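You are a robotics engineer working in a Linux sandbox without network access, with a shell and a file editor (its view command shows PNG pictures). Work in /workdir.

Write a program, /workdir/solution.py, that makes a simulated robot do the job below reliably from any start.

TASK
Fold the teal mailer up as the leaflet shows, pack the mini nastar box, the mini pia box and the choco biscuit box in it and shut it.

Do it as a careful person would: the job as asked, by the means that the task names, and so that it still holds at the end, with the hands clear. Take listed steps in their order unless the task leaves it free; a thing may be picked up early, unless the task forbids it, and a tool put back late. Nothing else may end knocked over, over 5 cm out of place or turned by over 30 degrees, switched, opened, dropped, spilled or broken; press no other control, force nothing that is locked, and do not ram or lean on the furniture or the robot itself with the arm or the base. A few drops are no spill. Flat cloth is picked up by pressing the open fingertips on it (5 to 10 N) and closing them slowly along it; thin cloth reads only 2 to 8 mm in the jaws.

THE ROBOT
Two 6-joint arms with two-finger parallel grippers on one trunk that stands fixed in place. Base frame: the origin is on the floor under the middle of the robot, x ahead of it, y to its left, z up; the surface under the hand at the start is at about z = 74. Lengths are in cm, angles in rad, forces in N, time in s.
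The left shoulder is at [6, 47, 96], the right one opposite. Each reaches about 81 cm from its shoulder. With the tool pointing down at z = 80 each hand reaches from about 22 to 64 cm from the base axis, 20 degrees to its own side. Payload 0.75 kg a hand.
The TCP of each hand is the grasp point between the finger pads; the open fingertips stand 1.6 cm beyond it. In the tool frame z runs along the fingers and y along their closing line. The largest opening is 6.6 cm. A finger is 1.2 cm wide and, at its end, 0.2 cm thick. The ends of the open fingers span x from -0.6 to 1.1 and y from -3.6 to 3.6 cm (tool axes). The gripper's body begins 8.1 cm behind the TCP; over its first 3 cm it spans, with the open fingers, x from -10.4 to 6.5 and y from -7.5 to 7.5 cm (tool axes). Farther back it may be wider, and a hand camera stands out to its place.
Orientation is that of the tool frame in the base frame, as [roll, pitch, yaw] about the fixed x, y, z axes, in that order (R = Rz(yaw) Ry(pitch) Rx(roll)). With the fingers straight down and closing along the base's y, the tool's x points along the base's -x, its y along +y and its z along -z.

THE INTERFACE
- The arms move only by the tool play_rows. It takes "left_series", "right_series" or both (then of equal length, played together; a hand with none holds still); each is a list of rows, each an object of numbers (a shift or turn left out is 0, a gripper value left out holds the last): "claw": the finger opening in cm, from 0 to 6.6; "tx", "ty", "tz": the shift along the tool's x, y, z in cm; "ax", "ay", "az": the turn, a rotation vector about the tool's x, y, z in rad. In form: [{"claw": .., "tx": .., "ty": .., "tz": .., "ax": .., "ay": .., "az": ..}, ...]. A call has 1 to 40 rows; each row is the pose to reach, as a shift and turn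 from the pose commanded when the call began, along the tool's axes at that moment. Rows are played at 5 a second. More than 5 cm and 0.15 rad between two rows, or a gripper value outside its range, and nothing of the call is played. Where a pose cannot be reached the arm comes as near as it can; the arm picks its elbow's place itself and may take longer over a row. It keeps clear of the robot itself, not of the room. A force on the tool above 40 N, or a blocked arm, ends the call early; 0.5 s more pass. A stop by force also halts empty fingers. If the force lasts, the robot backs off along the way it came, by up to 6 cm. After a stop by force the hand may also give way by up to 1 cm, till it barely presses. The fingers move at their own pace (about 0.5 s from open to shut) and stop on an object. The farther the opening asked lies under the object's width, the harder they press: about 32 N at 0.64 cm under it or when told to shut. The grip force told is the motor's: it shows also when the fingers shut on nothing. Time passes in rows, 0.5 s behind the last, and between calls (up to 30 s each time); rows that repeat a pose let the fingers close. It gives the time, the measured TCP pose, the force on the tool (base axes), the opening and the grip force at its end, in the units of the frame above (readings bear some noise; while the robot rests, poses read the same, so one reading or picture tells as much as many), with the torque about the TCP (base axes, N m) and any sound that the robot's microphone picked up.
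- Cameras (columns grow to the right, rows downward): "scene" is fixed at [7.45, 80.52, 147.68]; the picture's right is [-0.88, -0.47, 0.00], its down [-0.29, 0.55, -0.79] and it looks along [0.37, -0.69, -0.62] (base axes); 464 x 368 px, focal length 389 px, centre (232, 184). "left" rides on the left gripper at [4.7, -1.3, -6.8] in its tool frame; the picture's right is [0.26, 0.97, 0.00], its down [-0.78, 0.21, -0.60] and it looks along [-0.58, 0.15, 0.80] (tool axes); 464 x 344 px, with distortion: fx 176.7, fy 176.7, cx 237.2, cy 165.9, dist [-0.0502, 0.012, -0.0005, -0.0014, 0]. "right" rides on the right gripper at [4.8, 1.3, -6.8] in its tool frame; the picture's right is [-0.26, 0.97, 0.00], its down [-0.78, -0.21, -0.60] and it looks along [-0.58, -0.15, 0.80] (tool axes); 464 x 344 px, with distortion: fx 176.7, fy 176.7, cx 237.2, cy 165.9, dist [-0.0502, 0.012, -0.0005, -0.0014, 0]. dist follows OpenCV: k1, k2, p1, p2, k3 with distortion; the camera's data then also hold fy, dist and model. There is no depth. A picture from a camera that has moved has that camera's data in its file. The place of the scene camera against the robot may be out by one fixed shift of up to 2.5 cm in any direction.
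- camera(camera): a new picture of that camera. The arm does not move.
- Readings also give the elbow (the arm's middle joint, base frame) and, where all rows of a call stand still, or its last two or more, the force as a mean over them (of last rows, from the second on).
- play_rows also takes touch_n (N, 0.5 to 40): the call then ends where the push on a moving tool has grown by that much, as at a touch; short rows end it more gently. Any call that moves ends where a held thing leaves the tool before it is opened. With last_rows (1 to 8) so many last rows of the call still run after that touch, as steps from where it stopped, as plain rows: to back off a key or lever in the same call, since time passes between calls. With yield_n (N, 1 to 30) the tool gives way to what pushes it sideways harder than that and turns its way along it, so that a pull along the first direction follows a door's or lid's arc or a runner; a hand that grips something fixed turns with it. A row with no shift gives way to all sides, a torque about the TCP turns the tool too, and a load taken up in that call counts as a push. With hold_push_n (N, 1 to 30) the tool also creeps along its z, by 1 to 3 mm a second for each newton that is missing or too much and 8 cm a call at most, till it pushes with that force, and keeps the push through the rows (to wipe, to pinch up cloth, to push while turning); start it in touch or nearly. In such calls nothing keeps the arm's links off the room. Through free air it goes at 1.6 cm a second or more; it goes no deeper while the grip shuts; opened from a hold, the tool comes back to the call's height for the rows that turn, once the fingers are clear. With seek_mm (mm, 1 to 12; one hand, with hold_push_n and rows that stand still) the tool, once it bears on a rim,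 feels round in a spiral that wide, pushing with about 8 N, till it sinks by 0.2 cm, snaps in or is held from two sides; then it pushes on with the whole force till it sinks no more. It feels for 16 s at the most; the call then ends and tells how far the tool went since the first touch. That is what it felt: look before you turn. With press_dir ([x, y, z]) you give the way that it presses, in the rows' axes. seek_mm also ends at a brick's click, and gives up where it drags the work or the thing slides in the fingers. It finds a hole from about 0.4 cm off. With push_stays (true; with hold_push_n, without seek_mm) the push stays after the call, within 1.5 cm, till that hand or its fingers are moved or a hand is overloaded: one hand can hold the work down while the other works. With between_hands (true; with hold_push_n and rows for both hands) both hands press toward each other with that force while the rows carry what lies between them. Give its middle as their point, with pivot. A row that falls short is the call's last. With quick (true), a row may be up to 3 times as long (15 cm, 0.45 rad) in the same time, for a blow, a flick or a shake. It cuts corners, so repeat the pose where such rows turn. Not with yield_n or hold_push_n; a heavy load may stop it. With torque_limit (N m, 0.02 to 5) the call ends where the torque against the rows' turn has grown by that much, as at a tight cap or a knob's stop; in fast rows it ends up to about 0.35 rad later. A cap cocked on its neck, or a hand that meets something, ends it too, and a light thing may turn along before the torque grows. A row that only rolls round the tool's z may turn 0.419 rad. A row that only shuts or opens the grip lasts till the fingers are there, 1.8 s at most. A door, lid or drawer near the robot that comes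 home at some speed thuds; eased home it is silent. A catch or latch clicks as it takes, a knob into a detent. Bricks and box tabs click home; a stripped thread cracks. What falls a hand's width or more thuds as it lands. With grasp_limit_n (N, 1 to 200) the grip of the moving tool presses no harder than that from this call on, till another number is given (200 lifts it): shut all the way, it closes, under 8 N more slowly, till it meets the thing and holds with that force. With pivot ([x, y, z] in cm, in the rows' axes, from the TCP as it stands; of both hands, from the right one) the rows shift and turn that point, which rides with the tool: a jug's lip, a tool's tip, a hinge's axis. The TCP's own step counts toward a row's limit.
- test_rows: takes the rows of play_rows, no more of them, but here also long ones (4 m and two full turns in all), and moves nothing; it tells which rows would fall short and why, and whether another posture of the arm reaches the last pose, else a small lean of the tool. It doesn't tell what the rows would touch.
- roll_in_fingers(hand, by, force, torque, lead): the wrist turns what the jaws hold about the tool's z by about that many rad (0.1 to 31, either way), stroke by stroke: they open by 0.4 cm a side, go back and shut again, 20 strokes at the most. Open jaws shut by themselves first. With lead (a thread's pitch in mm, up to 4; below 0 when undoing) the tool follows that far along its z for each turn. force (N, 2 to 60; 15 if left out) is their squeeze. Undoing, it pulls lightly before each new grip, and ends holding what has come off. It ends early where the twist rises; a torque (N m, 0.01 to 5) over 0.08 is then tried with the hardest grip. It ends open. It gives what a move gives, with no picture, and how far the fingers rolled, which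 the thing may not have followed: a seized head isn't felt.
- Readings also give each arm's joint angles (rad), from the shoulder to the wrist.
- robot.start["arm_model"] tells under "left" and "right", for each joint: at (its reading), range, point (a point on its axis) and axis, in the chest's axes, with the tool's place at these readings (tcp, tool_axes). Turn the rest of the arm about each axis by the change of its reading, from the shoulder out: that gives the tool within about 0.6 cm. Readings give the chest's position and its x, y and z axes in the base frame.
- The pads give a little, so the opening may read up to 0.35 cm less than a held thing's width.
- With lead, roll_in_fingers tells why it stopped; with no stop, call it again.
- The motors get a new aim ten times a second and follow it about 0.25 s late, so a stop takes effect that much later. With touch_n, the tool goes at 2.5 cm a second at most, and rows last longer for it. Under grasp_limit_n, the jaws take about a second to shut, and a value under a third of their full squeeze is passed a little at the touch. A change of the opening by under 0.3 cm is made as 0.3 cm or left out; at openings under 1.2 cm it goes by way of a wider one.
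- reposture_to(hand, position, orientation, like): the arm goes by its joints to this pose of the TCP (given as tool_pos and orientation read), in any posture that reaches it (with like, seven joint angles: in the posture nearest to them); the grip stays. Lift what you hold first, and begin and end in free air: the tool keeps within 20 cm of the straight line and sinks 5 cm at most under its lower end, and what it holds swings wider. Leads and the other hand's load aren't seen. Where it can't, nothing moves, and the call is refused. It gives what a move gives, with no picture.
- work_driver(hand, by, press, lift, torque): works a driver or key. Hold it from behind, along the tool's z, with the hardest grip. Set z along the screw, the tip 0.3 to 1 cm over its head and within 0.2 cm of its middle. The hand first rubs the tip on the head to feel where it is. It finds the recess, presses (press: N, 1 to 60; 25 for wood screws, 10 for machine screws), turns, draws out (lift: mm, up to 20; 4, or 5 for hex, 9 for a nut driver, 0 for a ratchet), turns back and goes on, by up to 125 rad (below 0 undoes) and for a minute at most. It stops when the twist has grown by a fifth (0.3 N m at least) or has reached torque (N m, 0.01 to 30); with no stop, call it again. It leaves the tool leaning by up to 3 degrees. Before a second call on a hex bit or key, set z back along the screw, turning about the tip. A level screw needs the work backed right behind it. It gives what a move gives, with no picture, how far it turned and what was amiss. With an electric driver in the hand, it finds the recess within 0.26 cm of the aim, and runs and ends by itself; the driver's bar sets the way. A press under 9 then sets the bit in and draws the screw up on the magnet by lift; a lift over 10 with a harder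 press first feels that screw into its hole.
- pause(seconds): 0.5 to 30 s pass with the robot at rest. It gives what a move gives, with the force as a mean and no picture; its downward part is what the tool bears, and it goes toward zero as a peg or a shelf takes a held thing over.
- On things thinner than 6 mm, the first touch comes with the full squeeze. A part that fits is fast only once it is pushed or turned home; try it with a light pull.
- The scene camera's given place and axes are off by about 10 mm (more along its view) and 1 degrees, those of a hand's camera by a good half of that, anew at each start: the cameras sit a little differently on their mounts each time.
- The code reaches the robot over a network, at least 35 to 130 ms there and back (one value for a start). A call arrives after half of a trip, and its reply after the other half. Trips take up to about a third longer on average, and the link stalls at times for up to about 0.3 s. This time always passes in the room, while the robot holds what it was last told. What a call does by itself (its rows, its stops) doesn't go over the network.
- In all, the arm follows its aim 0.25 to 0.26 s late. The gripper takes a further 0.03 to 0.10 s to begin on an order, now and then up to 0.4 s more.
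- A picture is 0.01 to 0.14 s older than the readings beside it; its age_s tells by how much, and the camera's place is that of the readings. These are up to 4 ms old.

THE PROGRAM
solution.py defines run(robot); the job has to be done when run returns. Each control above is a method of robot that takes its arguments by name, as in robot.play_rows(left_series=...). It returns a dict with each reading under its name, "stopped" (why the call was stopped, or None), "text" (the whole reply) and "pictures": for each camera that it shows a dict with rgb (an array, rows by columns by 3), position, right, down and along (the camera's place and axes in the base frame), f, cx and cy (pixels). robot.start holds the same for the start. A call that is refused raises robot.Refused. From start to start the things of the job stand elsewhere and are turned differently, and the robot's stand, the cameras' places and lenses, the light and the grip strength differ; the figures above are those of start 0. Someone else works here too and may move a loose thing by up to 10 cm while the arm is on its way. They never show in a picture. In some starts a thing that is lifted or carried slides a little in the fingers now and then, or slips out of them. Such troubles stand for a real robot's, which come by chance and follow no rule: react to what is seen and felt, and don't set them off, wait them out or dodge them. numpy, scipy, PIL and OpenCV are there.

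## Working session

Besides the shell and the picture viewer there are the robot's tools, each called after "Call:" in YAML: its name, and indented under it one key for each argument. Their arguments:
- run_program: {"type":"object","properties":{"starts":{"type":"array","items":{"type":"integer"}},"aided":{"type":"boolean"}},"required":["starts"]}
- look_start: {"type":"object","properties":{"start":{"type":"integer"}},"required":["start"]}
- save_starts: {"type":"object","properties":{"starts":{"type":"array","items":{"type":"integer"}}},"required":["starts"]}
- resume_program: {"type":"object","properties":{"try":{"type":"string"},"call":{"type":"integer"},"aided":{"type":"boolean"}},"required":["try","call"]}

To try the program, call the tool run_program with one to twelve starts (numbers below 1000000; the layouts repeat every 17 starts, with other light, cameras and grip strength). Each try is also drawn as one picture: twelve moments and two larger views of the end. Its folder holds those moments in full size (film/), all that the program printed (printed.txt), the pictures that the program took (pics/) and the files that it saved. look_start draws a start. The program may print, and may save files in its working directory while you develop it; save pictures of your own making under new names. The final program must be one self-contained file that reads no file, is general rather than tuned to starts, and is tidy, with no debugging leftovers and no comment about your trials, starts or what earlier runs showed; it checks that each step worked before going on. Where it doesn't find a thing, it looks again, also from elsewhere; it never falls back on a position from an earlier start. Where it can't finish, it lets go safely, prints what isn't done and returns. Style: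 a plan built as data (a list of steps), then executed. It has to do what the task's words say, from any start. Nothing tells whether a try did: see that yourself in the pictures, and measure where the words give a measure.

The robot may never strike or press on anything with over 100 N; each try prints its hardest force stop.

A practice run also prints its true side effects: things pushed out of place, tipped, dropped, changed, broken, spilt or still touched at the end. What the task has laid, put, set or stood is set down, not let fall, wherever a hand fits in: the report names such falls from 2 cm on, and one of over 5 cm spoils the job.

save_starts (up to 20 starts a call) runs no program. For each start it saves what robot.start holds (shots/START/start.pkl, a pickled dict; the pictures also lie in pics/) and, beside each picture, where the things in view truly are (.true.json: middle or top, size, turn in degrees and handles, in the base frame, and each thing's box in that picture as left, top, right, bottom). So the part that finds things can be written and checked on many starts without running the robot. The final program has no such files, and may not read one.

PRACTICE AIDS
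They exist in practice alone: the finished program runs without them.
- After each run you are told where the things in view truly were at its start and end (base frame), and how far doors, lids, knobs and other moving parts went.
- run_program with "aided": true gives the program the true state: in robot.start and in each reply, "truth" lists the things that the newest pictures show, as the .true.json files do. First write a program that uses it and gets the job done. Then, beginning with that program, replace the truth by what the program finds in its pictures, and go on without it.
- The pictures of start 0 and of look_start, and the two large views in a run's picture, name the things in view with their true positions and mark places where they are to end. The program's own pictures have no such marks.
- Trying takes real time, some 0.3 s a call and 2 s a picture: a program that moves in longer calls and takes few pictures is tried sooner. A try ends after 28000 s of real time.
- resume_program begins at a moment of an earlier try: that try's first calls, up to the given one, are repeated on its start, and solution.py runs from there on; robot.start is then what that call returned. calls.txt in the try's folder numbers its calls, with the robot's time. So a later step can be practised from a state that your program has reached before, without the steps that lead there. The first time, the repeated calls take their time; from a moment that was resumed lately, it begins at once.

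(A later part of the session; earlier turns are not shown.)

```bash
cd /workdir; cat src/model.py src/vision.py
```

```text
# The mailer. Its frame: u along the long side, v toward the lid, w up; fold angles in degrees.
TABLE = 74.0
CARD = 0.3
WALL_V, WALL_H, EAR_U, SIDE_U, LID_V, WING_U, FLAP_V = 4.9, 7.3, 8.48, 8.83, 12.19, 7.68, 21.66
TOP_U, INNER_U, END_U, WING_TIP = 16.12, 16.8, 23.92, (14.0, 17.6)


def mirrored(half):
    return half + [(-u, v) for u, v in half[::-1]]


def panel_table():
    """name: (parent, point on the hinge, hinge axis, outline in the flat blank)"""
    table = {
        'base': (None, None, None, mirrored([(SIDE_U, -4.9), (SIDE_U, 4.9)])),
        'front': ('base', (0, -WALL_V), (-1, 0, 0), mirrored([(8.45, -4.9), (8.45, -12.2)])),
        'back': ('base', (0, WALL_V), (1, 0, 0), mirrored([(8.45, 4.9), (8.45, LID_V)])),
        'lid': ('back', (0, LID_V), (1, 0, 0), mirrored([(7.7, LID_V), (7.7, FLAP_V)])),
        'flap': ('lid', (0, FLAP_V), (1, 0, 0),
                 mirrored([(7.2, FLAP_V), (7.2, 26.3), (6.95, 27.3), (6.2, 28.08), (5.2, 28.35)])),
    }
    ear = [(8.45, 5.2), (12.5, 5.2), (12.86, 5.6), (12.86, 10.45), (10.3, 11.9), (8.45, 12.0)]
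    wing = [(7.7, 12.45), (9.3, 12.8), (10.7, 13.5), (12.3, 14.7), (14.0, 16.5), (14.0, 18.7), (7.7, 21.03)]
    for hand, s in SIDE.items():
        for name, parent, u, outline in (
                ('front ear', 'front', EAR_U, [(u, -v) for u, v in ear]),
                ('back ear', 'back', EAR_U, ear),
                ('wing', 'lid', WING_U, wing),
                ('outer', 'base', SIDE_U, [(SIDE_U, -5), (TOP_U, -5), (TOP_U, 5), (SIDE_U, 5)]),
                ('top', hand + ' outer', TOP_U, [(TOP_U, -4.62), (INNER_U, -4.62), (INNER_U, 4.62), (TOP_U, 4.62)]),
                ('inner', hand + ' top', INNER_U, [(INNER_U, -4.62), (END_U, -4.33), (END_U, 4.33), (INNER_U, 4.62)])):
            table[f'{hand} {name}'] = (parent, (s * u, 0), (0, -s, 0), [(s * a, b) for a, b in outline])
    return table


PANELS = panel_table()


def limits(name):
    """The angles between which the table and the other panels keep a panel."""
    return {'lid': (-180, 91.5), 'outer': (-2, 91), 'top': (-4, 180), 'inner': (-4, 180)}.get(name.split()[-1], (-180, 180))


def panel_pose(name, angles):
    """Rotation and shift that take a panel from the flat blank to its folded place."""
    parent, point, axis, _ = PANELS[name]
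    if parent is None:
        return np.eye(3), np.zeros(3)
    R, t = panel_pose(parent, angles)
    turn, point = rot(np.radians(angles.get(name, 0)) * np.array(axis)), np.array([*point, CARD / 2])
    return R @ turn, t + R @ (point - turn @ point)


def folded(name, point, angles):
    R, t = panel_pose(name, angles)
    return np.asarray(point, float) @ R.T + t


def heading(azimuth, elevation):
    return np.array([cosd(elevation) * cosd(azimuth), cosd(elevation) * sind(azimuth), sind(elevation)])


class Mailer:
    """What is known of the mailer: its place and its fold angles."""

    def __init__(self, x, y, yaw, z=TABLE):
        self.pose = np.array([x, y, yaw], float)
        self.z = z
        self.angles = {name: 0.0 for name in PANELS if name != 'base'}

    @property
    def R(self):
        return rot(UP * np.radians(self.pose[2]))

    def world(self, point):
        return np.asarray(point, float) @ self.R.T + [*self.pose[:2], self.z]

    def local(self, point):
        return (np.asarray(point, float) - [*self.pose[:2], self.z]) @ self.R

    def aim(self, tip, wrist, across, claw, lens, push=(0, 0, 0), centred=False):
        """An aim given in the mailer's frame.

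        One fingertip (or with centred, the middle of both) is at tip, the wrist lies in the direction wrist,
        the other finger in the direction across, and the hand's camera is on the side lens."""
        z = -unit(wrist)
        y = unit(np.asarray(across, float) - z * (z @ across))
        middle = np.asarray(tip, float) + (0 if centred else claw / 2 * y)
        y = y * np.sign(np.cross(y, z) @ lens)
        return Aim(self.world(middle), self.R @ np.column_stack([np.cross(y, z), y, z]), claw, self.R @ push)

    def side_aim(self, hand, tip, azimuth, elevation, roll, claw, push=(0, 0, 0), centred=False):
        """An aim for a hand that comes from its own end of the mailer.

        The wrist lies at the elevation, swung toward the lid by the azimuth. Without roll the other finger is
        above the one at tip and the camera faces the front; roll turns the other finger toward the lid."""
        flip = np.array([SIDE[hand], 1, 1])
        above, beside = heading(azimuth + 180, 90 - elevation), heading(azimuth + 90, 0)
        return self.aim(tip, flip * heading(azimuth, elevation), flip * (above * cosd(roll) + beside * sind(roll)),
                        claw, flip * (above * sind(roll) - beside * cosd(roll)), push, centred)


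def lookup(table, key):
    """Interpolate in a table of key: values."""
    return [np.interp(key, list(table), column) for column in zip(*table.values())]


# Seeing. The outline of the folded panels is laid over a picture and drawn to the edges of the teal card in it.
NAMES = list(PANELS)
HINGED = NAMES[1:]
STEP, LINE, SHADE = range(3)     # teal against something else; a thin brown cut edge; one teal against another
CELL = 0.5
MAP_X, MAP_Y = np.meshgrid(np.arange(8, 84, CELL), np.arange(-68, 68, CELL), indexing='ij')


def outline_samples(step=0.45):
    """Points along the outline of every panel: panel, place in the blank, outward normal, whether the edge is cut."""
    rows = []
    for index, (name, (parent, _, _, outline)) in enumerate(PANELS.items()):
        corners = np.array(outline, float)
        joined = [np.float32(o) for n, (p, _, _, o) in PANELS.items() if p == name or n == parent]
        for a, b in zip(corners, np.roll(corners, -1, axis=0)):
            length, along = np.linalg.norm(b - a), unit(b - a)
            normal = np.array([along[1], -along[0]])
            normal *= np.sign(normal @ (a - corners.mean(axis=0)))
            for t in np.linspace(0.25, length - 0.25, max(1, int(length / step))):
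                point = a + t * along
                cut = all(cv2.pointPolygonTest(o, tuple(point + 0.15 * normal), False) < 0 for o in joined)
                notch = name == 'front' or name.endswith('inner')
                if not (cut and notch and min(abs(point)) < 1.3):
                    rows.append([index, *point, CARD / 2, *normal, 0, cut])
    rows = np.array(rows)
    return rows[:, 0].astype(int), rows[:, 1:4], rows[:, 4:7], rows[:, 7] > 0


def half_planes(outline):
    corners = np.array(outline, float)
    along = np.roll(corners, -1, axis=0) - corners
    normals = np.c_[along[:, 1], -along[:, 0]] / np.linalg.norm(along, axis=1)[:, None]
    normals *= np.sign(((corners - corners.mean(axis=0)) * normals).sum(axis=1))[:, None]
    return normals, (normals * corners).sum(axis=1)


EDGE_PANEL, EDGE_POINT, EDGE_NORMAL, EDGE_CUT = outline_samples()
BOUNDS = [half_planes(outline) for _, _, _, outline in PANELS.values()]


def lineage(name):
    return [name] + lineage(PANELS[name][0]) if PANELS[name][0] else []


MOVED_BY = np.array([[hinge in lineage(name) for hinge in HINGED] for name in NAMES])


class Shape:
    """The panels of the mailer in the base frame."""

    def __init__(self, box):
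        poses = [panel_pose(name, box.angles) for name in NAMES]
        self.R = np.array([box.R @ R for R, _ in poses])
        self.t = box.world([t for _, t in poses])
        self.axes = np.array([R @ PANELS[name][2] for name, R in zip(HINGED, self.R[1:])])
        self.pivots = np.array([R @ [*PANELS[name][1], CARD / 2] for name, R in zip(HINGED, self.R[1:])]) + self.t[1:]

    def first_hit(self, origin, rays, margin=0.0):
        """For each ray, the multiple of its length at which it meets a panel, and which one that is."""
        hits = np.full((len(NAMES), len(rays)), np.inf)
        for hit, R, t, (normals, limits) in zip(hits, self.R, self.t, BOUNDS):
            start, way = (origin - t) @ R, rays @ R
            depth = (CARD / 2 - start[2]) / np.where(np.abs(way[:, 2]) < 1e-9, 1e-9, way[:, 2])
            inside = ((start[:2] + depth[:, None] * way[:, :2]) @ normals.T < limits + margin).all(axis=1)
            hit[inside & (depth > 0)] = depth[inside & (depth > 0)]
        return hits.min(axis=0), hits.argmin(axis=0)


class View:
    """A picture, and where its camera is believed to have been."""

    def __init__(self, picture, hand=None, arm=None):
        self.f = np.array([picture['f'], picture.get('fy', picture['f'])])
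        self.centre = np.array([picture['cx'], picture['cy']])
        self.dist = np.array(picture.get('dist', np.zeros(5)), float)
        self.p = np.array(picture['position'], float)
        self.R = Rotation.from_matrix(np.column_stack([picture[k] for k in ('right', 'down', 'along')])).as_matrix()
        self.hand, self.q = hand, arm and arm.q
        p, R = arm.chain(arm.q)[:2] if arm else (np.zeros(3), np.eye(3))
        self.mount = R.T @ (self.p - p), R.T @ self.R
        self.rgb = cv2.GaussianBlur(np.float32(picture['rgb']), (0, 0), 0.6)
        red, green, blue = self.rgb.transpose(2, 0, 1)
        self.teal = (green - red) / (green + red + 16)
        self.size = np.array(red.shape[::-1])
        self.dark = self.rgb.max(axis=2) < 80
        self.card = np.float32(np.where(self.teal > 0.2, 1, np.where(self.dark, 0, -1)))

    def project(self, points):
        local = (points - self.p) @ self.R
        x, y = np.moveaxis(local[..., :2] / np.maximum(local[..., 2:], 0.01), -1, 0)
        k1, k2, p1, p2, k3 = self.dist
        r = np.minimum(x * x + y * y, 6)
        gain = 1 + k1 * r + k2 * r ** 2 + k3 * r ** 3
        x, y = x * gain + 2 * p1 * x * y + p2 * (r + 2 * x * x), y * gain + p1 * (r + 2 * y * y) + 2 * p2 * x * y
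        return np.stack([x, y], axis=-1) * self.f + self.centre

    def rays(self, pixels):
        matrix = np.array([[self.f[0], 0, self.centre[0]], [0, self.f[1], self.centre[1]], [0, 0, 1]])
        flat = cv2.undistortPoints(np.array(pixels, float).reshape(-1, 1, 2), matrix, self.dist)[:, 0]
        return np.c_[flat, np.ones(len(flat))] @ self.R.T

    def within(self, pixels, margin=4):
        return ((pixels > margin) & (pixels < self.size - 1 - margin)).all(axis=-1)

    def sample(self, image, pixels):
        return map_coordinates(image, [pixels[..., 1], pixels[..., 0]], order=1, mode='nearest')

    def top_down(self, image, z):
        """The image laid on the map of the table, at the height z; zero where the picture does not reach."""
        points = np.dstack([MAP_X, MAP_Y, np.full(MAP_X.shape, z)])
        pixels = np.float32(self.project(points))
        seen = self.within(pixels, 1) & ((points - self.p) @ self.R[:, 2] > 3)
        return cv2.remap(np.float32(image), pixels[..., 0], pixels[..., 1], cv2.INTER_LINEAR) * seen

    def expected_edges(self, shape):
        """Where the panels end: samples, points, pixels, normals and kinds of edge."""
        R = shape.R[EDGE_PANEL]
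        points = np.einsum('nij,nj->ni', R, EDGE_POINT) + shape.t[EDGE_PANEL]
        out, sight = np.einsum('nij,nj->ni', R, EDGE_NORMAL), self.p - points
        face = R[:, :, 2] * np.sign((R[:, :, 2] * sight).sum(axis=1))[:, None] * CARD / 2
        pixels = self.project(points + face)
        along = self.project(points + face + 0.05 * np.cross(R[:, :, 2], out)) - pixels
        normals = np.c_[along[:, 1], -along[:, 0]] / (np.linalg.norm(along, axis=1)[:, None] + 1e-9)
        normals *= np.sign(((self.project(points + face + 0.05 * out) - pixels) * normals).sum(axis=1))[:, None]
        band = ((self.project(points - face) - pixels) * normals).sum(axis=1)
        depth, panel = shape.first_hit(self.p, -sight - 0.1 * out)
        seen = (panel == EDGE_PANEL) | ((1 - depth) * np.linalg.norm(sight, axis=1) < 0.2)
        seen &= self.within(pixels) & (-sight @ self.R[:, 2] > 4) & (np.linalg.norm(along, axis=1) > 0.06)
        index = np.flatnonzero(seen)
        if not len(index):
            return index, points[index], pixels[index], normals[index], index
        beyond = pixels[index] + normals[index] * (np.maximum(band[index], 0)[:, None] + 2.5)
        backed = np.isfinite(shape.first_hit(self.p, self.rays(beyond), 0.1)[0])
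        wide = np.isfinite(shape.first_hit(self.p, self.rays(pixels[index] - 2.5 * normals[index]), 0.1)[0])
        brown = EDGE_CUT[index] & (band[index] > 0.7)
        kinds = np.where(~backed | brown & (band[index] >= 3), STEP, np.where(brown, LINE, SHADE))[wide]
        index = index[wide]
        lift = np.where(kinds == LINE, 0, np.where(EDGE_CUT[index] | (band[index] < 0), 1, -0.7))
        points = points[index] + lift[:, None] * face[index]
        return index, points, self.project(points), normals[index], kinds

    def find_edges(self, pixels, normals, kinds, reach):
        """How far along its normal each expected edge truly lies, in pixels; NaN where none is found."""
        steps = np.arange(-np.ceil(reach.max()) - 3, np.ceil(reach.max()) + 3.1, 0.5)
        lines = pixels[:, None] + normals[:, None] * steps[:, None]
        teal, red, green = (self.sample(image, lines) for image in (self.teal, self.rgb[..., 0], self.rgb[..., 1]))
        warm = red - green

        def at(values, shift):
            return values[:, 6 + shift:values.shape[1] - 6 + shift]

        solid = (at(red, 5) > 70) | (at(warm, 4) > 0.12 * at(red, 4) + 2)
        step = (at(warm, 1) - at(warm, -1)) * ((at(teal, -5) > 0.18) & (at(teal, 4) < 0.1) & solid)
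        ridge = np.minimum(at(red, 0) - at(red, -5), at(red, 0) - at(red, 5)) * (np.minimum(at(teal, -5), at(teal, 5)) > 0.15)
        ridge = (ridge > 6) * (at(red, 0) - (at(red, -3) + at(red, 3)) / 2)
        shade = 100 * np.abs(at(green, 2) - at(green, -2)) / (at(green, 2) + at(green, -2) + 30) - 1.5
        score = np.choose(kinds[:, None], [step, ridge, shade * (np.minimum(at(teal, -3), at(teal, 3)) > 0.18)])
        distance = np.abs(steps[6:-6]) / reach[:, None]
        best = (np.minimum(score, 12 + 0.2 * score) * (1.6 - distance) * (distance <= 1)).argmax(axis=1)
        rows, best = np.arange(len(best)), np.clip(best, 2, score.shape[1] - 3)
        best += np.argmax([score[rows, best + k] for k in (-1, 0, 1)], axis=0) - 1
        before, peak, after = (score[rows, best + k] for k in (-1, 0, 1))
        offsets = steps[6:-6][best] + np.clip(0.25 * (before - after) / np.minimum(before - 2 * peak + after, -1e-6), -0.3, 0.3)
        return np.where((peak > 3) & self.within(pixels + normals * offsets[:, None]), offsets, np.nan)

    def gradients(self, points, normals):
        """Pixels that each point moves along its normal for a shift of 1 cm along x, y and z."""
        pixels = self.project(points)
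        return np.stack([((self.project(points + 0.01 * e) - pixels) * normals).sum(axis=1) for e in np.eye(3)], axis=1) * 100


def stencil(outlines, yaw, radius):
    """The outlines, turned by yaw, drawn round the middle of a square of map cells."""
    half = int(radius / CELL)
    image = np.zeros((2 * half + 1, 2 * half + 1), np.float32)
    for outline in outlines:
        cells = np.array(outline) @ rot(UP * np.radians(yaw))[:2, :2].T / CELL + half
        cv2.fillConvexPoly(image, np.int32(16 * cells[:, ::-1]), 1, shift=4)
    return image


def best_place(evidence, outlines, yaws, radius):
    """Where on the map the outlines cover the most evidence: that amount in square cm, x, y and yaw."""
    found = []
    for yaw in yaws:
        score = cv2.filter2D(evidence, -1, stencil(outlines, yaw, radius), borderType=cv2.BORDER_CONSTANT)
        found.append((score.max() * CELL ** 2, MAP_X.flat[score.argmax()], MAP_Y.flat[score.argmax()], yaw))
    return max(found)


BLANK = [outline for _, _, _, outline in PANELS.values()]
```

```bash
cd /workdir; cat src/track.py src/bench.py
```

```text
class Belief:
    """A Kalman filter over the mailer's place and folds, the arms' joint offsets and the cameras' mounts."""

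    POSE, HEIGHT, FOLDS, SCENE, SIZE = slice(0, 3), 3, slice(4, 20), slice(44, 50), 50
    JOINT = {'left': slice(20, 26), 'right': slice(32, 38)}
    MOUNT = {'left': slice(26, 32), 'right': slice(38, 44)}
    WOBBLE = np.array([0.08] * 3 + [0.0045] * 3)

    def __init__(self, arms, box):
        self.arms, self.box = arms, box
        self.errors = np.zeros(self.SIZE - 20)
        arm = np.r_[np.radians([0.8, 0.8, 0.8, 2.5, 3, 4]), [0.7] * 3, [0.012] * 3]
        self.P = np.diag(np.r_[2.5, 2.5, 4, 0.7, [0.2] * 16, arm, arm, [1.5] * 3, [0.02] * 3] ** 2)

    @property
    def state(self):
        return np.r_[self.box.pose, self.box.z, [self.box.angles[name] for name in HINGED], self.errors]

    def adopt(self, x):
        self.box.pose, self.box.z, self.errors = x[self.POSE].copy(), x[self.HEIGHT], x[20:self.SIZE].copy()
        self.box.angles.update((name, np.clip(angle, *limits(name))) for name, angle in zip(HINGED, x[self.FOLDS]))

    def commit(self, x, P):
        self.adopt(x)
        self.P = P
        for hand, arm in self.arms.items():
            arm.calibrate(x[self.JOINT[hand]])

    def doubt(self, shift, turn):
        """The mailer may have been moved by about that much."""
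        self.P[self.POSE, self.POSE] += np.diag([shift, shift, turn]) ** 2

    def loosen(self, name, degrees):
        """All that is known of a fold is its present value, give or take that much."""
        index = 4 + HINGED.index(name)
        self.P[index, :] = self.P[:, index] = 0
        self.P[index, index] = degrees ** 2

    def touch(self, hand, height):
        """The fingertips, pointing down, rest on something of this height."""
        p, _, axes, points = self.arms[hand].tip(self.arms[hand].q)
        J = np.zeros(self.SIZE)
        J[self.JOINT[hand]], J[self.HEIGHT] = np.cross(axes, p - points)[:, 2], -1
        error = self.box.z + height - p[2]
        dev.log('   touch error', hand, round(error, 2))  #DEV
        if abs(error) < 0.6:
            gain = self.P @ J / (J @ self.P @ J + 0.05 ** 2)
            self.commit(self.state + gain * error, self.P - np.outer(gain, J @ self.P))

    def place(self, view, x=None):
        """Put the view's camera where the state has it. Returns (index, axis, point) for all that turns or shifts it."""
        x = np.r_[self.state, np.zeros(6)] if x is None else x
        if view.hand is None:
            block, p, R, turns = self.SCENE, np.zeros(3), np.eye(3), []
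            pivot = view.mount[0]
        else:
            block = self.MOUNT[view.hand]
            p, R, axes, points = self.arms[view.hand].chain(view.q + x[self.JOINT[view.hand]])
            turns, pivot = list(zip(range(self.SIZE)[self.JOINT[view.hand]], axes, points)), p - 10 * R[:, 2]
        wobble = rot(x[-3:])
        view.p = pivot + x[-6:-3] + wobble @ (p + R @ (view.mount[0] + x[block][:3]) - pivot)
        view.R = wobble @ R @ rot(x[block][3:]) @ view.mount[1]
        for k in range(3):
            turns += [(block.start + k, R[:, k], None), (block.start + 3 + k, R[:, k], view.p),
                      (self.SIZE + k, np.eye(3)[k], None), (self.SIZE + 3 + k, np.eye(3)[k], pivot)]
        return turns

    def slopes(self, view, turns, shape, index, points, normals):
        """How the expected edges move in the picture with each part of the state."""
        G = view.gradients(points, normals)
        J = np.zeros((len(points), self.SIZE + 6))
        J[:, [0, 1, 3]] = G
        J[:, 2] = np.radians(np.cross(points - self.box.world([0, 0, 0]), G)[:, 2])
        J[:, self.FOLDS] = np.radians((np.cross(points[:, None] - shape.pivots, G[:, None]) * shape.axes).sum(axis=2))
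        J[:, self.FOLDS] *= MOVED_BY[EDGE_PANEL[index]]
        for column, axis, point in turns:
            J[:, column] = -(G if point is None else np.cross(points - point, G)) @ axis
        return J

    def fit(self, view, ignore=()):
        """Draw the state to the edges in the view. Returns it, its covariance and the share of edges that were found."""
        before = self.state
        prior, information = np.r_[before, np.zeros(6)], np.linalg.inv(block_diag(self.P, np.diag(self.WOBBLE ** 2)))
        x, spread, P, share = prior.copy(), np.linalg.inv(information), None, 0.0
        for stage in range(8):
            self.adopt(x)
            turns, shape = self.place(view, x), Shape(self.box)
            edges = view.expected_edges(shape)
            used = ~MOVED_BY[EDGE_PANEL[edges[0]]][:, [HINGED.index(name) for name in ignore]].any(axis=1)
            index, points, pixels, normals, kinds = (part[used & (edges[4] != SHADE)] for part in edges)
            if len(index) < 10:
                break
            J = self.slopes(view, turns, shape, index, points, normals)
            reach = np.clip(np.minimum(2.5 * np.sqrt((J @ spread * J).sum(axis=1)), 36) * 0.6 ** stage, 2, None)
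            offsets = view.find_edges(pixels, normals, kinds, reach)
            found = np.isfinite(offsets)
            J, offsets, scale = J[found], offsets[found], reach[found] / 4
            step = np.zeros(len(x))
            for attempt in range(4):
                weight = 1 / (scale ** 2 + (offsets - J @ step) ** 2 * (0.1 if attempt == 0 else 1)) / max(1, len(J) / 25)
                H = information + J.T @ (J * weight[:, None])
                step = np.linalg.solve(H, J.T @ (weight * offsets) + information @ (prior - x))
            x += step
            if reach.max() <= 2 and stage > 1:
                clear = view.sample(np.float32(view.dark), pixels + 4 * normals) < 0.5
                P, share = np.linalg.inv(H)[:-6, :-6], (np.abs(offsets - J @ step) < 1).sum() / max(clear.sum(), 30)
                self.debug = dict(n=len(index), clear=clear.sum(), found=found.sum(), rms=np.median(np.abs(offsets - J @ step)) if len(J) else 9, wobble=x[-6:], chi=(x - prior) @ information @ (x - prior))  #DEV
                break
        self.adopt(before)
        return x, P, share

    def absorb(self, view, ignore=(), least=0.4):
        """Learn from the view if enough of the mailer's edges are found in it."""
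        self.debug = {}  #DEV
        x, P, share = self.fit(view, ignore)
        self.debug['share'] = share  #DEV
        if share >= least:
            self.commit(x, P)
        self.place(view)
        return share >= least

    def search(self, view, ignore):
        """Look for the mailer in a wide circle round its last place."""
        self.place(view)
        shape, outlines, box = Shape(self.box), [], self.box
        for R, t, outline in zip(shape.R, shape.t, BLANK):
            corners = np.array(outline) @ R[:, :2].T + t
            drop = np.minimum((view.p[2] - box.z) / np.maximum(view.p[2] - corners[:, 2:], 0.1), 3)
            outlines.append(box.local(view.p + (corners - view.p) * drop)[:, :2])
        near = np.hypot(MAP_X - box.pose[0], MAP_Y - box.pose[1]) < 45
        area, *pose = best_place(view.top_down(view.card, box.z) * near, outlines, box.pose[2] + np.arange(-120, 121, 4), 45)
        before, P = box.pose, self.P.copy()
        box.pose = np.array(pose)
        self.doubt(2, 5)
        if area > 60 and self.absorb(view, ignore, 0.55):
            return True
        box.pose, self.P = before, P
        return False

    def agreement(self, view):
        """How well the mailer, as it is believed to be, explains the view."""
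        shape = Shape(self.box)
        index, _, pixels, normals, kinds = view.expected_edges(shape)
        score = 0.0
        if len(index):
            offsets = view.find_edges(pixels, normals, kinds, np.full(len(index), 3))
            found, clear = np.isfinite(offsets), view.sample(np.float32(view.dark), pixels + 4 * normals) < 0.5
            spots = pixels[found] + normals[found] * offsets[found, None]
            crowd = np.maximum(0, 1 - cdist(spots, spots) / 5).sum(axis=1)
            gain, loss = np.array([(1.5, 0.4), (1.5, 0.4), (1.0, 0.1)])[kinds].T
            score = gain[found] @ ((1 - offsets[found] ** 2 / 15) / crowd) - loss @ (~found & clear)
        mask = np.zeros(view.card.shape, np.uint8)
        for R, t, outline in zip(shape.R, shape.t, BLANK):
            cv2.fillConvexPoly(mask, np.int32(16 * view.project(np.array(outline) @ R[:, :2].T + t).clip(-2e3, 2e3)), 1, shift=4)
        return score + view.card[mask > 0].sum() * (np.linalg.norm(view.p - self.box.world([0, 0, 5])) / view.f[0]) ** 2

    def scan(self, view, names, guesses):
        """Find the angles of these folds, starting from the expected ones and from each of the other guesses."""
        expected, results = dict(self.box.angles), []

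        def rate(angles):
            self.box.angles.update(angles)
            return self.agreement(view) - sum(min(abs(angles[n] - expected[n]) / 4, 5) for n in names)

        for guess in [{}, *guesses][:1 if len(names) == 1 else None]:
            angles = {**expected, **{name: guess[name] for name in names if name in guess}}
            for name in names:
                known = [other[name] for other in (expected, *guesses) if name in other]
                values = np.arange(*np.clip([max(known) + 21, min(known) - 22], *limits(name)), -3.5)
                angles = max(({**angles, name: a} for a in values), key=rate)
            results.append(angles)
        self.box.angles.update(max(results, key=rate))


# The table and the goods. Colours are told by their hue against that of the table.
GOODS = {'mini nastar box': (11.0, 5.0), 'mini pia box': (10.5, 5.2), 'choco biscuit box': (10.0, 4.8)}
GOOD_HEIGHT = 1.6


def rectangle(length, width):
    return np.array([(-1, -1), (1, -1), (1, 1), (-1, 1)]) * [length / 2, width / 2]


def footprint(outlines, poses):
    """The cells of the map that the outlines cover at any of the poses."""
    cells = np.zeros(MAP_X.shape, np.uint8)
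    for x, y, yaw in poses:
        R = rot(UP * np.radians(yaw))[:2, :2]
        for outline in outlines:
            corners = (np.array(outline) @ R.T + [x - MAP_X[0, 0], y - MAP_Y[0, 0]]) / CELL
            cv2.fillConvexPoly(cells, np.int32(16 * corners[:, ::-1]), 1, shift=4)
    return cells > 0


def grown(cells, margin):
    return cv2.distanceTransform(np.uint8(~cells), cv2.DIST_L2, 3) * CELL <= margin


def hues(view):
    return np.log((view.rgb[..., [0, 2]] + 8) / (view.rgb[..., 1:2] + 8))


class Bench:
    """Finds the goods and the free part of the table."""

    def __init__(self, views, box):
        self.box = box
        samples = {view.hand: [] for view in views}
        for view in views:
            _, _, pixels, normals, kinds = view.expected_edges(Shape(box))
            column, row = np.int32(np.clip((pixels + 5 * normals)[kinds == STEP], 0, view.size - 1)).T
            samples[view.hand] += list(hues(view)[row, column][view.rgb[row, column, 0] > 70])
        every = sum(samples.values(), [])
        self.table_hue = {hand: np.median(found if len(found) > 30 else every, axis=0) for hand, found in samples.items()}
        kinds = [self.sort(view) for view in views]
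        bare = sum(v.top_down(k['table'] | k['card'], box.z) for v, k in zip(views, kinds))
        seen = sum(v.top_down(~k['robot'], box.z) for v, k in zip(views, kinds))
        self.places = {name: self.find(name, views) for name in GOODS}
        taken = (bare < 0.45 * seen) & (seen > 0.5) & ~grown(self.goods(), 2.5)
        taken = cv2.morphologyEx(np.uint8(taken), cv2.MORPH_OPEN, np.ones((3, 3)))
        self.fixtures = cv2.morphologyEx(taken, cv2.MORPH_CLOSE, np.ones((13, 13))) > 0
        self.unseen = seen < 0.5

    def goods(self, but=None):
        """The cells that the goods cover."""
        cells = np.zeros(MAP_X.shape, bool)
        for name, place in self.places.items():
            if place is not None and name != but:
                cells |= footprint([rectangle(*GOODS[name])], [place])
        return cells

    def sort(self, view):
        """Masks of what the pixels show."""
        hue = hues(view)
        red, blue = (hue - self.table_hue[view.hand]).transpose(2, 0, 1)
        robot = (view.rgb.max(axis=2) < 85) & (np.abs(hue).max(axis=2) < 0.13) & (red < -0.02)
        table = np.hypot(np.where(red < 0, 0.6 * red, red), blue) < 0.05
        nastar, pia, choco = GOODS
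        return {'robot': robot, 'table': table, 'card': view.teal > 0.12,
                nastar: (blue < -0.2) & (red < 0.15), pia: (red > 0.1) & (blue > 0.15),
                choco: (red > 0.02) & (red < 0.4) & (np.abs(blue) < 0.12) & ~table}

    def find(self, name, views, height=0.0, near=None, radius=15):
        """The place (x, y, yaw) of a good that lies at this height over the table, or None."""
        kinds, outline, z = [self.sort(view) for view in views], rectangle(*GOODS[name]), self.box.z + height
        bare = [k['table'] | k['card'] for k in kinds]
        evidence = sum(v.top_down(k[name] - 0.5 * b, z + GOOD_HEIGHT) for v, k, b in zip(views, kinds, bare))
        evidence /= np.maximum(1, sum(v.top_down(~k['robot'], z + GOOD_HEIGHT) for v, k in zip(views, kinds)))
        if near is not None:
            evidence[np.hypot(MAP_X - near[0], MAP_Y - near[1]) > radius + 6] = 0
        area, *place = best_place(evidence, [outline], range(0, 180, 6), 7)
        if area < 7:
            return None
        corners = np.array([(u, v, w) for u, v in outline for w in (0, GOOD_HEIGHT)])
        middle = np.array([*place[:2], z])
        weights = [(v, np.where(b, -1, np.where(k[name], 1, 0.7 * ~k['robot'])))
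                   for v, k, b in zip(views, kinds, bare) if v.within(v.project(middle)) and (middle - v.p) @ v.R[:, 2] > 8]

        def silhouette(view, pose):
            hull = cv2.convexHull(np.int32(16 * view.project(Mailer(*pose, z).world(corners)).clip(-2e3, 2e3)))
            return cv2.fillConvexPoly(np.zeros(view.card.shape, np.uint8), hull, 1, shift=4), cv2.contourArea(hull) / 256

        def misfit(pose):
            return -sum(weight[silhouette(view, pose)[0] > 0].sum() for view, weight in weights)

        simplex = np.array(place) + np.vstack([np.zeros(3), np.diag([0.7, 0.7, 6])])
        best = minimize(misfit, place, method='Nelder-Mead', options={'initial_simplex': simplex, 'xatol': 0.05, 'fatol': 5})
        fills = [weight[mask > 0].sum() / full for view, weight in weights for mask, full in [silhouette(view, best.x)]]
        self.fill = max(fills, default=0)  #DEV
        return best.x if max(fills, default=0) > 0.6 else None
```

```bash
cd /workdir; cat src/fold.py
```

```text
FRONT_GRIP = {       # angle of the front wall: the finger's distance from the hinge, lean, opening
    50: (6.2, 8, 3), 75: (5.1, 8, 3), 90: (4.9, 12, 3), 130: (5.7, 16, 3), 160: (5.7, 18, 3)}
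EAR_BEND = {0: 42, 20: 34, 45: 18, 68: -5, 84: -32}     # angle of the back wall: that of the ear by which it is raised
TAB_GRIP = {         # side of the camera; the finger's distance from the hinge; angle of the tab: its v, azimuth, elevation
    'back ear': (-1, 3.5, {-40: (8.0, 14, 30), 0: (7.5, 12, 32), 90: (7.5, 12, 30), 134: (7.95, -3, 25)}),
    'front ear': (1, 3.5, {-30: (-8.5, -25, 70), 10: (-8.0, 0, 55)}),
    'wing': (1, 5.0, {0: (16.2, 12, 15), 90: (16.4, 12, 15), 134: (16.4, 0, 15)})}
SHUT, AJAR = {'lid': 91, 'flap': 89}, [{'lid': 77, 'flap': 101}, {'lid': 60, 'flap': 112}, {'lid': 50, 'flap': 78}]
KEEP = 0.59          # part of a fold that stays after it was held for some seconds
MORE = 4             # degrees by which each new try folds farther
SPRING = 0.25        # N cm by which a wall's crease resists, for each degree of the fold


def tag(aim, angles):  #DEV
    aim.angles = angles  #DEV
    return aim  #DEV


class Folding:
    """The moves that fold the mailer."""

    def reach(self, hand, aim, back=0.0, up=5.0):
        """Swing to a place clear of the aim and come to it in a straight line."""
        self.rig.swing(hand, aim.but(UP * up, back))
        self.rig.go(hand, aim, step=1.5)
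        self.rig.learn(hand)

    def leave(self, hand, back=0.0, up=5.0):
        aim = self.rig.arms[hand].aim.but(push=(0, 0, 0))
        self.rig.go(hand, aim, aim.but(UP * up, back), step=2, rest=0)

    def hold(self, hand, u, v, azimuth=0, force=22, elevation=57, roll=90, claw=OPEN, against=(0, 0)):
        """Press the blank on the table with the fingertips, leaning against the push that is to come."""
        for ease in range(5):
            tip = (u + 0.7 * ease * SIDE[hand], v, CARD + 0.5 * cosd(elevation))
            aim = self.box.side_aim(hand, tip, azimuth - 3 * ease, max(elevation - 2 * ease, 46), roll, claw, centred=True)
            if self.rig.arms[hand].can(aim.but(9 * UP), aim.but(push=self.box.R @ [*against, -force])):
                break
        if ease: dev.log('   ease', ease)  #DEV
        self.press(hand, aim, force, against)

    def press(self, hand, aim, force, against=(0, 0)):
        self.reach(hand, aim.but(UP), up=8)
        self.rig.go(hand, aim, aim.but(push=-UP * force), aim.but(push=self.box.R @ [*against, -force]), step=0.4, rest=2)

    def pinch(self, hand, aim, back, up, force=16):
        self.reach(hand, aim, back, up)
        self.rig.grip(hand, 0)
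        self.rig.go(hand, aim.but(claw=0, push=-UP * force))

    def pinch_front(self, hand):
        """Hold the box down by its upright front wall."""
        point = folded('front', (SIDE[hand] * 3.5, -9.9, CARD / 2), self.box.angles)
        self.pinch(hand, self.box.side_aim(hand, point, 0, 55, 90, 4, centred=True), 0, 6)

    def pinch_side(self, hand):
        """Hold the box down by a finished side wall, leaning away from the lid."""
        for elevation in (60, 63, 66, 69):
            aim = self.box.aim((SIDE[hand] * 8.45, -1.7, 5.7), heading(-90, elevation), (1, 0, 0), 4, (0, 1, 0), centred=True)
            if self.rig.arms[hand].can(aim, margin=1.5):
                break
        self.pinch(hand, aim, 6, 0)

    def let_go(self, hand):
        arm = self.rig.arms[hand]
        self.rig.go(hand, arm.aim.but(push=(0, 0, 0)))
        height = arm.aim.p[2] - self.box.z
        if arm.aim.claw < 1 and height > 2:
            self.rig.grip(hand, 4, rest=1)
        if self.locked >= {'left inner', 'right inner'}:
            self.leave(hand, back=5, up=2)
        else:
            self.leave(hand, up=10 - height)

    def pry(self, hand, panel, edge, outward, side, lens, folds, effort):
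        """Raise a flat panel by its cut edge.

        One corner of a fingertip presses on the edge and lifts it a little by friction. The finger then rolls
        toward side, so that its other corner gets under the card, and carries the panel up."""
        box, rig = self.box, self.rig
        edge, outward, side = np.array([*edge, 0.05]), np.array([*outward, 0]), np.array([*side, 0])
        top = sum(folds.values())
        self.outcome = {name: KEEP * fold for name, fold in folds.items()}

        def at(corner, roll=0, twist=10, depth=0.0, push=(0, 0, 0)):
            up, along = UP * cosd(roll) + side * sind(roll), side * cosd(roll) - UP * sind(roll)
            wrist, inward = outward * cosd(83) + up * sind(83), up * cosd(83) - outward * sind(83)
            tip = corner + 0.5 * (along * cosd(twist) - inward * sind(twist)) - depth * unit(up + 0.27 * outward)
            return box.aim(tip, wrist, inward * cosd(twist) + along * sind(twist), OPEN, lens * side, push)

        def on(angle, roll=26, twist=-10):
            angles = {name: fold * angle / top for name, fold in folds.items()}
            press, lift, depth = lookup({0: (9, 0, 0), 14: (9, 0.45, 0), 25: (5, 0.6, 0.3), 45: (0, 1, 0.8)}, angle)
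            normal = panel_pose(panel, angles)[0][:, 2]
            return tag(at(folded(panel, edge, angles), roll, twist, depth, effort * lift * normal - press * outward), angles)

        hook = np.degrees(0.9 / (edge - [*PANELS[panel][1], 0]).dot(outward))
        self.reach(hand, at(edge + outward + 1.15 * UP))
        rig.go(hand, at(edge + 0.6 * outward, push=-2 * UP), at(edge, push=-9 * outward - 2 * UP), step=0.3)
        rig.go(hand, on(hook, 0, 10), on(hook, twist=10), on(hook), *map(on, span(hook, top, 6)), step=0.6)
        rig.wait(5)
        dev.peek(hand, 'pried')  #DEV
        free = [on(angle).but(box.R @ outward, push=(0, 0, 0)) for angle in span(top, KEEP * top - 8, 12)]
        rig.go(hand, *free, step=1.5)
        self.leave(hand, up=5)

    def swing_front(self, hand, top):
        """Bring one finger behind the raised edge of the front wall and swing the wall in."""
        box, rig, s = self.box, self.rig, SIDE[hand]
        start, top = box.angles['front'], top + MORE * self.extra
        self.outcome = {'front': KEEP * top, 'left front ear': -15, 'right front ear': -15}

        def on(angle, gap=0.0, load=1.0):
            radius, lean, claw = lookup(FRONT_GRIP, angle)
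            R = panel_pose('front', {'front': angle})[0]
            gap += 0.1 + 1.2 * max(0, sind(75 - angle))
            tip = folded('front', (s * 3, -WALL_V - radius, -gap), {'front': angle})
            tip[2] = max(tip[2], 0.5)
            push = R[:, 2] * load * SPRING * max(0, min(angle, 2.4 * (angle - start))) / radius
            wrist = np.array([s * 0.12, -sind(lean), cosd(lean)])
            push[2] = min(push[2], 0)
            return tag(box.aim(tip, wrist, (0, 1, 0), claw, (s, 0, 0), push), {'front': max(angle, box.angles['front'])})

        first = on(start, 0.5)
        self.reach(hand, first.but(box.R @ [0, -1.8, 0]), up=5)
        dev.peek(hand, 'under')  #DEV
        rig.go(hand, first, *map(on, span(start, top, 8)))
        rig.dwell(hand)
        dev.peek(hand, 'up')  #DEV
        box.angles.update(self.outcome)  #DEV
        rig.go(hand, *[on(a, load=0) for a in span(top, top * KEEP - 18, 10)], step=1.5)
        self.leave(hand, up=5)

    def raise_back(self, hand, top):
        """Take the raised ear, swing the back wall up by it and leave the ear in line with the wall."""
        box, rig, ear = self.box, self.rig, hand + ' back ear'
        start, v = box.angles['back'], 10.2
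        self.outcome = {'back': KEEP * top, ear: 0}

        def on(wall, claw=0.0, load=0.0, bend=None):
            bend = np.interp(wall, list(EAR_BEND), list(EAR_BEND.values())) if bend is None else bend
            push = panel_pose('back', {'back': wall})[0][:, 2] * load * SPRING * min(wall, 2.4 * (wall - start)) / (v - WALL_V)
            return self.pinched(hand, ear, (EAR_U + 1.7, v), 18, -1, {'back': wall, ear: bend}, claw, push)

        self.scoop(hand, ear, (12.86, v + 0.6), on(start))
        dev.peek(hand, 'held')  #DEV
        rig.go(hand, *[on(a, load=1) for a in span(start, top, 6)])
        rig.wait(4)
        dev.peek(hand, 'up')  #DEV
        rig.go(hand, *[on(top + f * (KEEP * top + 5 - top), bend=np.interp(f, [0, 0.5, 1], [-32, 0, 6])) for f in span(0, 1, 0.15)])
        rig.grip(hand, 3.5, rest=1)
        self.leave(hand, back=8, up=0)

    def scoop(self, hand, panel, edge, aim):
        """Slip one finger under the raised edge of a panel and shut the fingers on it at the aim."""
        box, s = self.box, SIDE[hand]
        above, out = aim.R[:, 1] * np.sign(aim.R[2, 1]), box.R @ [s, 0, 0]
        tip = box.world(folded(panel, (s * edge[0], edge[1], 0), box.angles)) + 1.7 * aim.R[:, 2] - 0.8 * above
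        under = Aim([*tip[:2], max(tip[2], box.z + 0.7)] + 2.5 * above, aim.R, 5)
        self.reach(hand, under.but(3 * out + 0.9 * UP))
        self.rig.go(hand, under.but(2.4 * out), under, aim.but(claw=1.5), step=0.6)
        dev.peek(hand, 'under')  #DEV
        self.rig.grip(hand, 0)

    def pinched(self, hand, panel, point, rise, lens, angles, claw=0.0, push=(0, 0, 0)):
        """The aim that has the point of a panel between the fingertips, the wrist in the panel's plane."""
        angles = {**self.box.angles, **angles}
        u, along, normal = panel_pose(panel, angles)[0].T
        wrist = SIDE[hand] * u * cosd(rise) + along * sind(rise)
        middle = folded(panel, (SIDE[hand] * point[0], point[1], CARD / 2), angles)
        return tag(self.box.aim(middle, wrist, normal, claw, lens * along, push, centred=True), angles)

    def crease_back(self, hand, top, lid):
        """Take the lid by its edge, bend it back and with it fold the back wall far over."""
        box, rig = self.box, self.rig
        start, first, top = box.angles['back'], box.angles['lid'], top + MORE * self.extra
        self.outcome = {'back': KEEP * top, 'lid': KEEP * lid + 3, 'left back ear': -36, 'right back ear': -36}

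        def on(wall, bend, claw=0.0, load=0.0):
            moment = SPRING * (min(wall, 2.4 * (wall - start)) + min(-bend, 2.4 * (first - bend)))
            down = np.interp(wall, [start, max(start + 10, 85), 156], [0, 6, 11])
            push = np.array([0, -max(0, moment / WALL_H + down * cosd(wall)) / max(sind(wall), 0.7), -down])
            return self.pinched(hand, 'lid', (6.5, LID_V + 3), 15, -1, {'back': wall, 'lid': bend}, claw, load * push)

        self.reach(hand, on(start, first, 5), back=10, up=0)
        rig.grip(hand, 0)
        dev.peek(hand, 'held')  #DEV
        rig.go(hand, *[on(a, np.interp(a, [100, top - 5], [first, lid]), load=1) for a in span(start, top, 6)])
        rig.dwell(hand)
        dev.peek(hand, 'over')  #DEV
        rig.go(hand, *[on(top + f * (97 - top), lid + f * (self.outcome['lid'] - lid)) for f in span(0, 1, 0.1)])
        rig.grip(hand, 4, rest=1)
        self.leave(hand, back=10, up=0)

    def crease_tab(self, hand, kind, top):
        """Fold an ear or a wing in and squeeze it toward the panel it hangs on, the other finger behind that."""
        box, rig, s, panel = self.box, self.rig, SIDE[hand], f'{hand} {kind}'
        parent, (hinge, _) = PANELS[panel][:2]
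        lens, lever, grips = TAB_GRIP[kind]
        leaning = box.angles[parent], 100 + MORE * self.extra if parent == 'back' else box.angles[parent]

        def on(angle, reach, force=0.0, gap=0.0):
            v, azimuth, elevation = lookup(grips, angle)
            slack = 0.56 * gap + np.interp(angle, [98, 110], [0.9, 0])
            angles = {**box.angles, panel: angle, parent: np.interp(angle, [90, 134], leaning)}
            behind = -panel_pose(parent, angles)[0][:, 2]
            tip = folded(panel, (hinge + s * reach, v, -gap), angles)
            claw = (folded(parent, (0, v, 0), angles) - tip) @ behind + slack
            push = force * panel_pose(panel, {**angles, panel: min(angle, 85)})[0][:, 2]
            return tag(box.aim(tip, heading(azimuth, elevation) * [s, 1, 1], behind, max(claw, 0), UP * lens, push), {panel: max(angle, box.angles[panel])})

        start, top = min(box.angles[panel], 70), top + MORE * self.extra
        self.outcome = {panel: KEEP * top, parent: box.angles[parent] + (parent != 'front')}
        first = on(start, min(lever - 0.2, 4), gap=2.0)
        self.rig.swing(hand, first.but(UP, back=7))
        rig.go(hand, tag(first, None), step=1.5)
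        levers = [min(lever, 4), lever]
        rig.go(hand, *[on(a, np.interp(a, [10, 50], levers), force=np.clip((a - start) / 6, 0, 4)) for a in span(start, 90, 9)],
               on(98, lever, force=4), on(110, lever, force=4), on(134, max(lever, 4.4), force=3), on(140, lever / 2 + 2.25))
        dev.peek(hand, 'in')  #DEV
        rig.go(hand, on(top, 3.3), rest=3)
        rig.wait(5)
        dev.peek(hand, 'down')  #DEV
        box.angles.update(self.outcome)  #DEV
        rig.go(hand, *[on(a, 3.3) for a in span(top, top * KEEP - 20, 12)])
        self.leave(hand, back=7, up=1)

    def raise_side(self, hand):
        """Take the side wall by its raised end and stand it up."""
        box, rig, v = self.box, self.rig, -2.5
        outer, top, inner = (f'{hand} {part}' for part in ('outer', 'top', 'inner'))
        start, first = box.angles[outer], box.angles[top] + box.angles[inner]
        self.outcome = {outer: KEEP * 90, top: 5, inner: 18}

        def on(wall):
            bend = np.interp(wall, [start, start + 20, 90], [max(first, 42 - start), 30, 12])
            return self.pinched(hand, inner, (END_U - 1.8, v), 0, -1, {outer: wall, top: bend / 4, inner: bend * 3 / 4})

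        self.scoop(hand, inner, (END_U, v), on(start))
        rig.go(hand, *map(on, span(start, 91, 6)))
        rig.wait(5)
        dev.peek(hand, 'up')  #DEV
        box.angles.update(self.outcome)  #DEV
        rig.go(hand, *map(on, span(91, KEEP * 90, 8)))
        rig.grip(hand, 3.5, rest=1)
        self.leave(hand, back=4, up=0)

    def roll_side(self, hand):
        """One finger keeps the outer wall up while the other rolls the inner wall over and down."""
        box, rig, s = self.box, self.rig, SIDE[hand]
        outer, top, inner = (f'{hand} {part}' for part in ('outer', 'top', 'inner'))
        v, clicks, wall, start = -0.4, rig.clicks, box.angles[outer], box.angles[top] + box.angles[inner]
        self.outcome, self.otherwise = {outer: 90, top: 90, inner: 90}, [{outer: 52, top: 44, inner: 64}]

        def on(angle, wall=90, out=0.0):
            reach, tilt = lookup({72: (4.3, 20), 110: (4.9, 14), 150: (5.7, 3), 165: (6.0, -2), 180: (5.8, 2)}, angle)
            point, angles = (s * (INNER_U + reach), v, 0), {outer: wall, top: angle / 2, inner: angle / 2}
            claw = (SIDE_U + 0.15 - s * folded(inner, point, {**angles, outer: 90})[0]) / cosd(tilt)
            tilt += 90 - wall
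            across, wrist = (s * cosd(tilt), 0, -sind(tilt)), (s * sind(tilt), -sind(12), cosd(tilt))
            return tag(box.aim(folded(inner, point, angles) + [s * out, 0, 0], wrist, across, min(claw, OPEN), (0, -1, 0)), None if out else angles)

        if start < 70:
            start = 72
            self.reach(hand, on(start, out=16), up=3)
            rig.go(hand, on(start, out=1), on(start))
        else:
            start = np.clip(start, 110, 150)
            self.reach(hand, on(start, wall).but(back=1, claw=OPEN), back=7, up=0)
            dev.peek(hand, 'astride')  #DEV
            rig.go(hand, *[on(start, a) for a in span(min(wall, 89), 90, 6)])
        rig.go(hand, *map(on, span(start, 165, 8)))
        aim = on(180).but(0.2 * UP, claw=0)
        rig.go(hand, aim, rest=5, grasp_limit_n=200)
        dev.peek(hand, 'squeezed')  #DEV
        for squeeze in (4, 8, 13):
            rig.go(hand, aim, rest=4, grasp_limit_n=squeeze)
            rig.go(hand, aim.but(-0.5 * UP, push=-(4 + 2 * squeeze) * UP), rest=4)
            dev.peek(hand, 'pressed')  #DEV
            if rig.clicks > clicks:
                break
            rig.go(hand, aim.but(-UP, claw=1.5), rest=2)
            rig.go(hand, aim.but(0.6 * UP, claw=1.5), aim.but(claw=1.5))
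        rig.go(hand, rig.arms[hand].aim.but(push=(0, 0, 0)))
        box.angles.update(self.outcome)  #DEV
        rig.grip(hand, 3)
        self.leave(hand, up=8.5)
        top = box.aim((s * 8.15, v, WALL_H + CARD), (0, -sind(5), 1), (s, 0, 0), 0, (0, -1, 0), centred=True)
        rig.go(hand, top.but(1.5 * UP), rest=3)
        rig.go(hand, top, top.but(push=-19 * UP), rest=3)
        dev.peek(hand, 'pressed')  #DEV
        self.leave(hand, up=5)

    def end_is_up(self, hand):
        return folded(hand + ' inner', (SIDE[hand] * END_U, 0, 0), self.box.angles)[2] > 1.4

    def is_locked(self, hand):
        return hand + ' inner' in self.locked

    def hold_side(self, hand, force=25):
        """Hold the box down by the top of a side wall, clear of the lid."""
        aim = self.box.side_aim(hand, (SIDE[hand] * 8.1, -1.2, WALL_H + 0.9), 0, 30, 90, 4.5, centred=True)
        self.reach(hand, aim.but(UP), back=3, up=3)
        self.rig.go(hand, aim, aim.but(push=-force * UP), step=0.4, rest=2)

    def crease_flap(self, hand, top):
        """Take the tuck flap by its side edge, raise the lid by it if that leans far over, and roll it toward the lid."""
        box, rig = self.box, self.rig

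        def on(lid, flap, claw=0.0):
            return self.pinched(hand, 'flap', (5.7, FLAP_V + 3.5), 0, 1, {'lid': lid, 'flap': flap}, claw)

        first, start, top = box.angles['lid'], box.angles['flap'], top + MORE * self.extra
        lid, rest = min(first, -15), min(first, 15)
        self.outcome = {'lid': rest, 'flap': KEEP * top}
        self.reach(hand, on(first, start, 4.5), back=7, up=0)
        rig.grip(hand, 0)
        dev.peek(hand, 'held')  #DEV
        rig.go(hand, *[on(a, start) for a in span(first, lid, 5)], *[on(lid, a) for a in span(start, top, 6)])
        rig.wait(5)
        dev.peek(hand, 'over')  #DEV
        box.angles.update(self.outcome)  #DEV
        rig.go(hand, *[on(lid, a) for a in span(top, KEEP * top, 8)], *[on(a, KEEP * top) for a in span(lid, rest, 5)])
        rig.grip(hand, 2.5, rest=1)
        self.leave(hand, back=10, up=0)

    def tip_lid(self, hand, top):
        """Push the lid forward from behind until it stays leaning over the box."""
        box, rig, s = self.box, self.rig, SIDE[hand]

        def on(angle, gap=0.0):
            angles = {**box.angles, 'lid': angle}
            tip = folded('lid', (s * 4.2, LID_V + 5, -gap - np.interp(angle, [-30, 20], [1, 0.4])), angles)
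            push = panel_pose('lid', angles)[0][:, 2] * max(0, SPRING * angle / 6) * (gap == 0)
            grip = lookup({-40: (14, 14), 20: (20, 20), 70: (5, 45)}, angle)
            return tag(box.side_aim(hand, tip, *grip, 0, 0, push), {'lid': max(angle, box.angles['lid'])})

        start, top = box.angles['lid'], top + MORE * self.extra
        self.outcome = {'lid': 0.4 * top}
        self.reach(hand, on(start, 1.5), back=7, up=0)
        rig.go(hand, *map(on, span(start, top, 6)))
        rig.wait(5)
        dev.peek(hand, 'over')  #DEV
        box.angles.update(self.outcome)  #DEV
        rig.go(hand, *map(on, span(top, KEEP * top - 5, 8)), on(KEEP * top - 5, 1.5))
        self.leave(hand, back=7, up=0)

    def tuck(self, hand):
        """Straddle the ridge of lid and flap, squeeze the flap in and steer it down behind the front wall."""
        box, rig, s = self.box, self.rig, SIDE[hand]
        reach, lid, flap = 3.6, box.angles['lid'], box.angles['flap']

        def on(lid, flap, push=0.0):
            angles = {**box.angles, 'lid': lid, 'flap': flap}
            on_lid = folded('lid', (s, FLAP_V - reach, -0.05), angles)
            across = folded('flap', (s, FLAP_V + reach, -0.05), angles) - on_lid
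            wrist = unit(np.cross(across, (1, 0, 0))) + [lean * s, 0, 0]
            return tag(box.aim(on_lid, wrist, across, np.linalg.norm(across), (s, 0, 0), -push * UP), angles)

        for lean in (0.3, 0.4, 0.5, 0.65, 0.8):
            if rig.arms[hand].can(on(lid, flap).but(3 * UP, back=1), on(lid, flap)):
                break
        dev.log('   lean', lean)  #DEV
        self.outcome, self.otherwise = SHUT, AJAR
        self.reach(hand, on(lid, flap).but(back=1, claw=OPEN), up=3)
        rig.go(hand, on(lid, flap).but(claw=OPEN))
        rig.trim(hand)
        dev.peek(hand, 'above')  #DEV
        rig.go(hand, *[on(lid, a) for a in span(flap, 126, 6)], rest=3)
        dev.peek(hand, 'bent')  #DEV
        rig.go(hand, *[on(a, 126, push=2) for a in span(lid, 54, 3)], rest=2)
        dev.peek(hand, 'in')  #DEV
        box.angles.update(self.outcome)  #DEV
        rig.go(hand, on(56, 116, 3), on(59, 104, 3), self.on_lid(hand, 63, 4), step=0.5)
        self.lower_lid(hand, 63)

    def on_lid(self, hand, angle, push):
        s = SIDE[hand]
        tip = folded('lid', (s, FLAP_V - 3.6, -0.05), {**self.box.angles, 'lid': angle})
        return self.box.aim(tip, (0.3 * s, np.interp(angle, [55, 90], [-0.35, -0.15]), 1), (0, -1, 0), 6, (s, 0, 0), -push * UP)

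    def lower_lid(self, hand, start):
        self.rig.go(hand, *[self.on_lid(hand, a, 6) for a in span(min(start, 89), 90, 14)], step=0.5)
        dev.peek(hand, 'down')  #DEV
        self.rig.go(hand, self.on_lid(hand, 90, 18), rest=4)
        dev.peek(hand, 'pressed')  #DEV
        self.rig.wait(4)
        self.leave(hand, up=8)

    def press_lid(self, hand):
        """Press the lid home, its flap being in the box."""
        start = self.box.angles['lid']
        self.outcome, self.otherwise = SHUT, AJAR
        self.reach(hand, self.on_lid(hand, start, 0).but(UP), up=4)
        self.lower_lid(hand, start)
```

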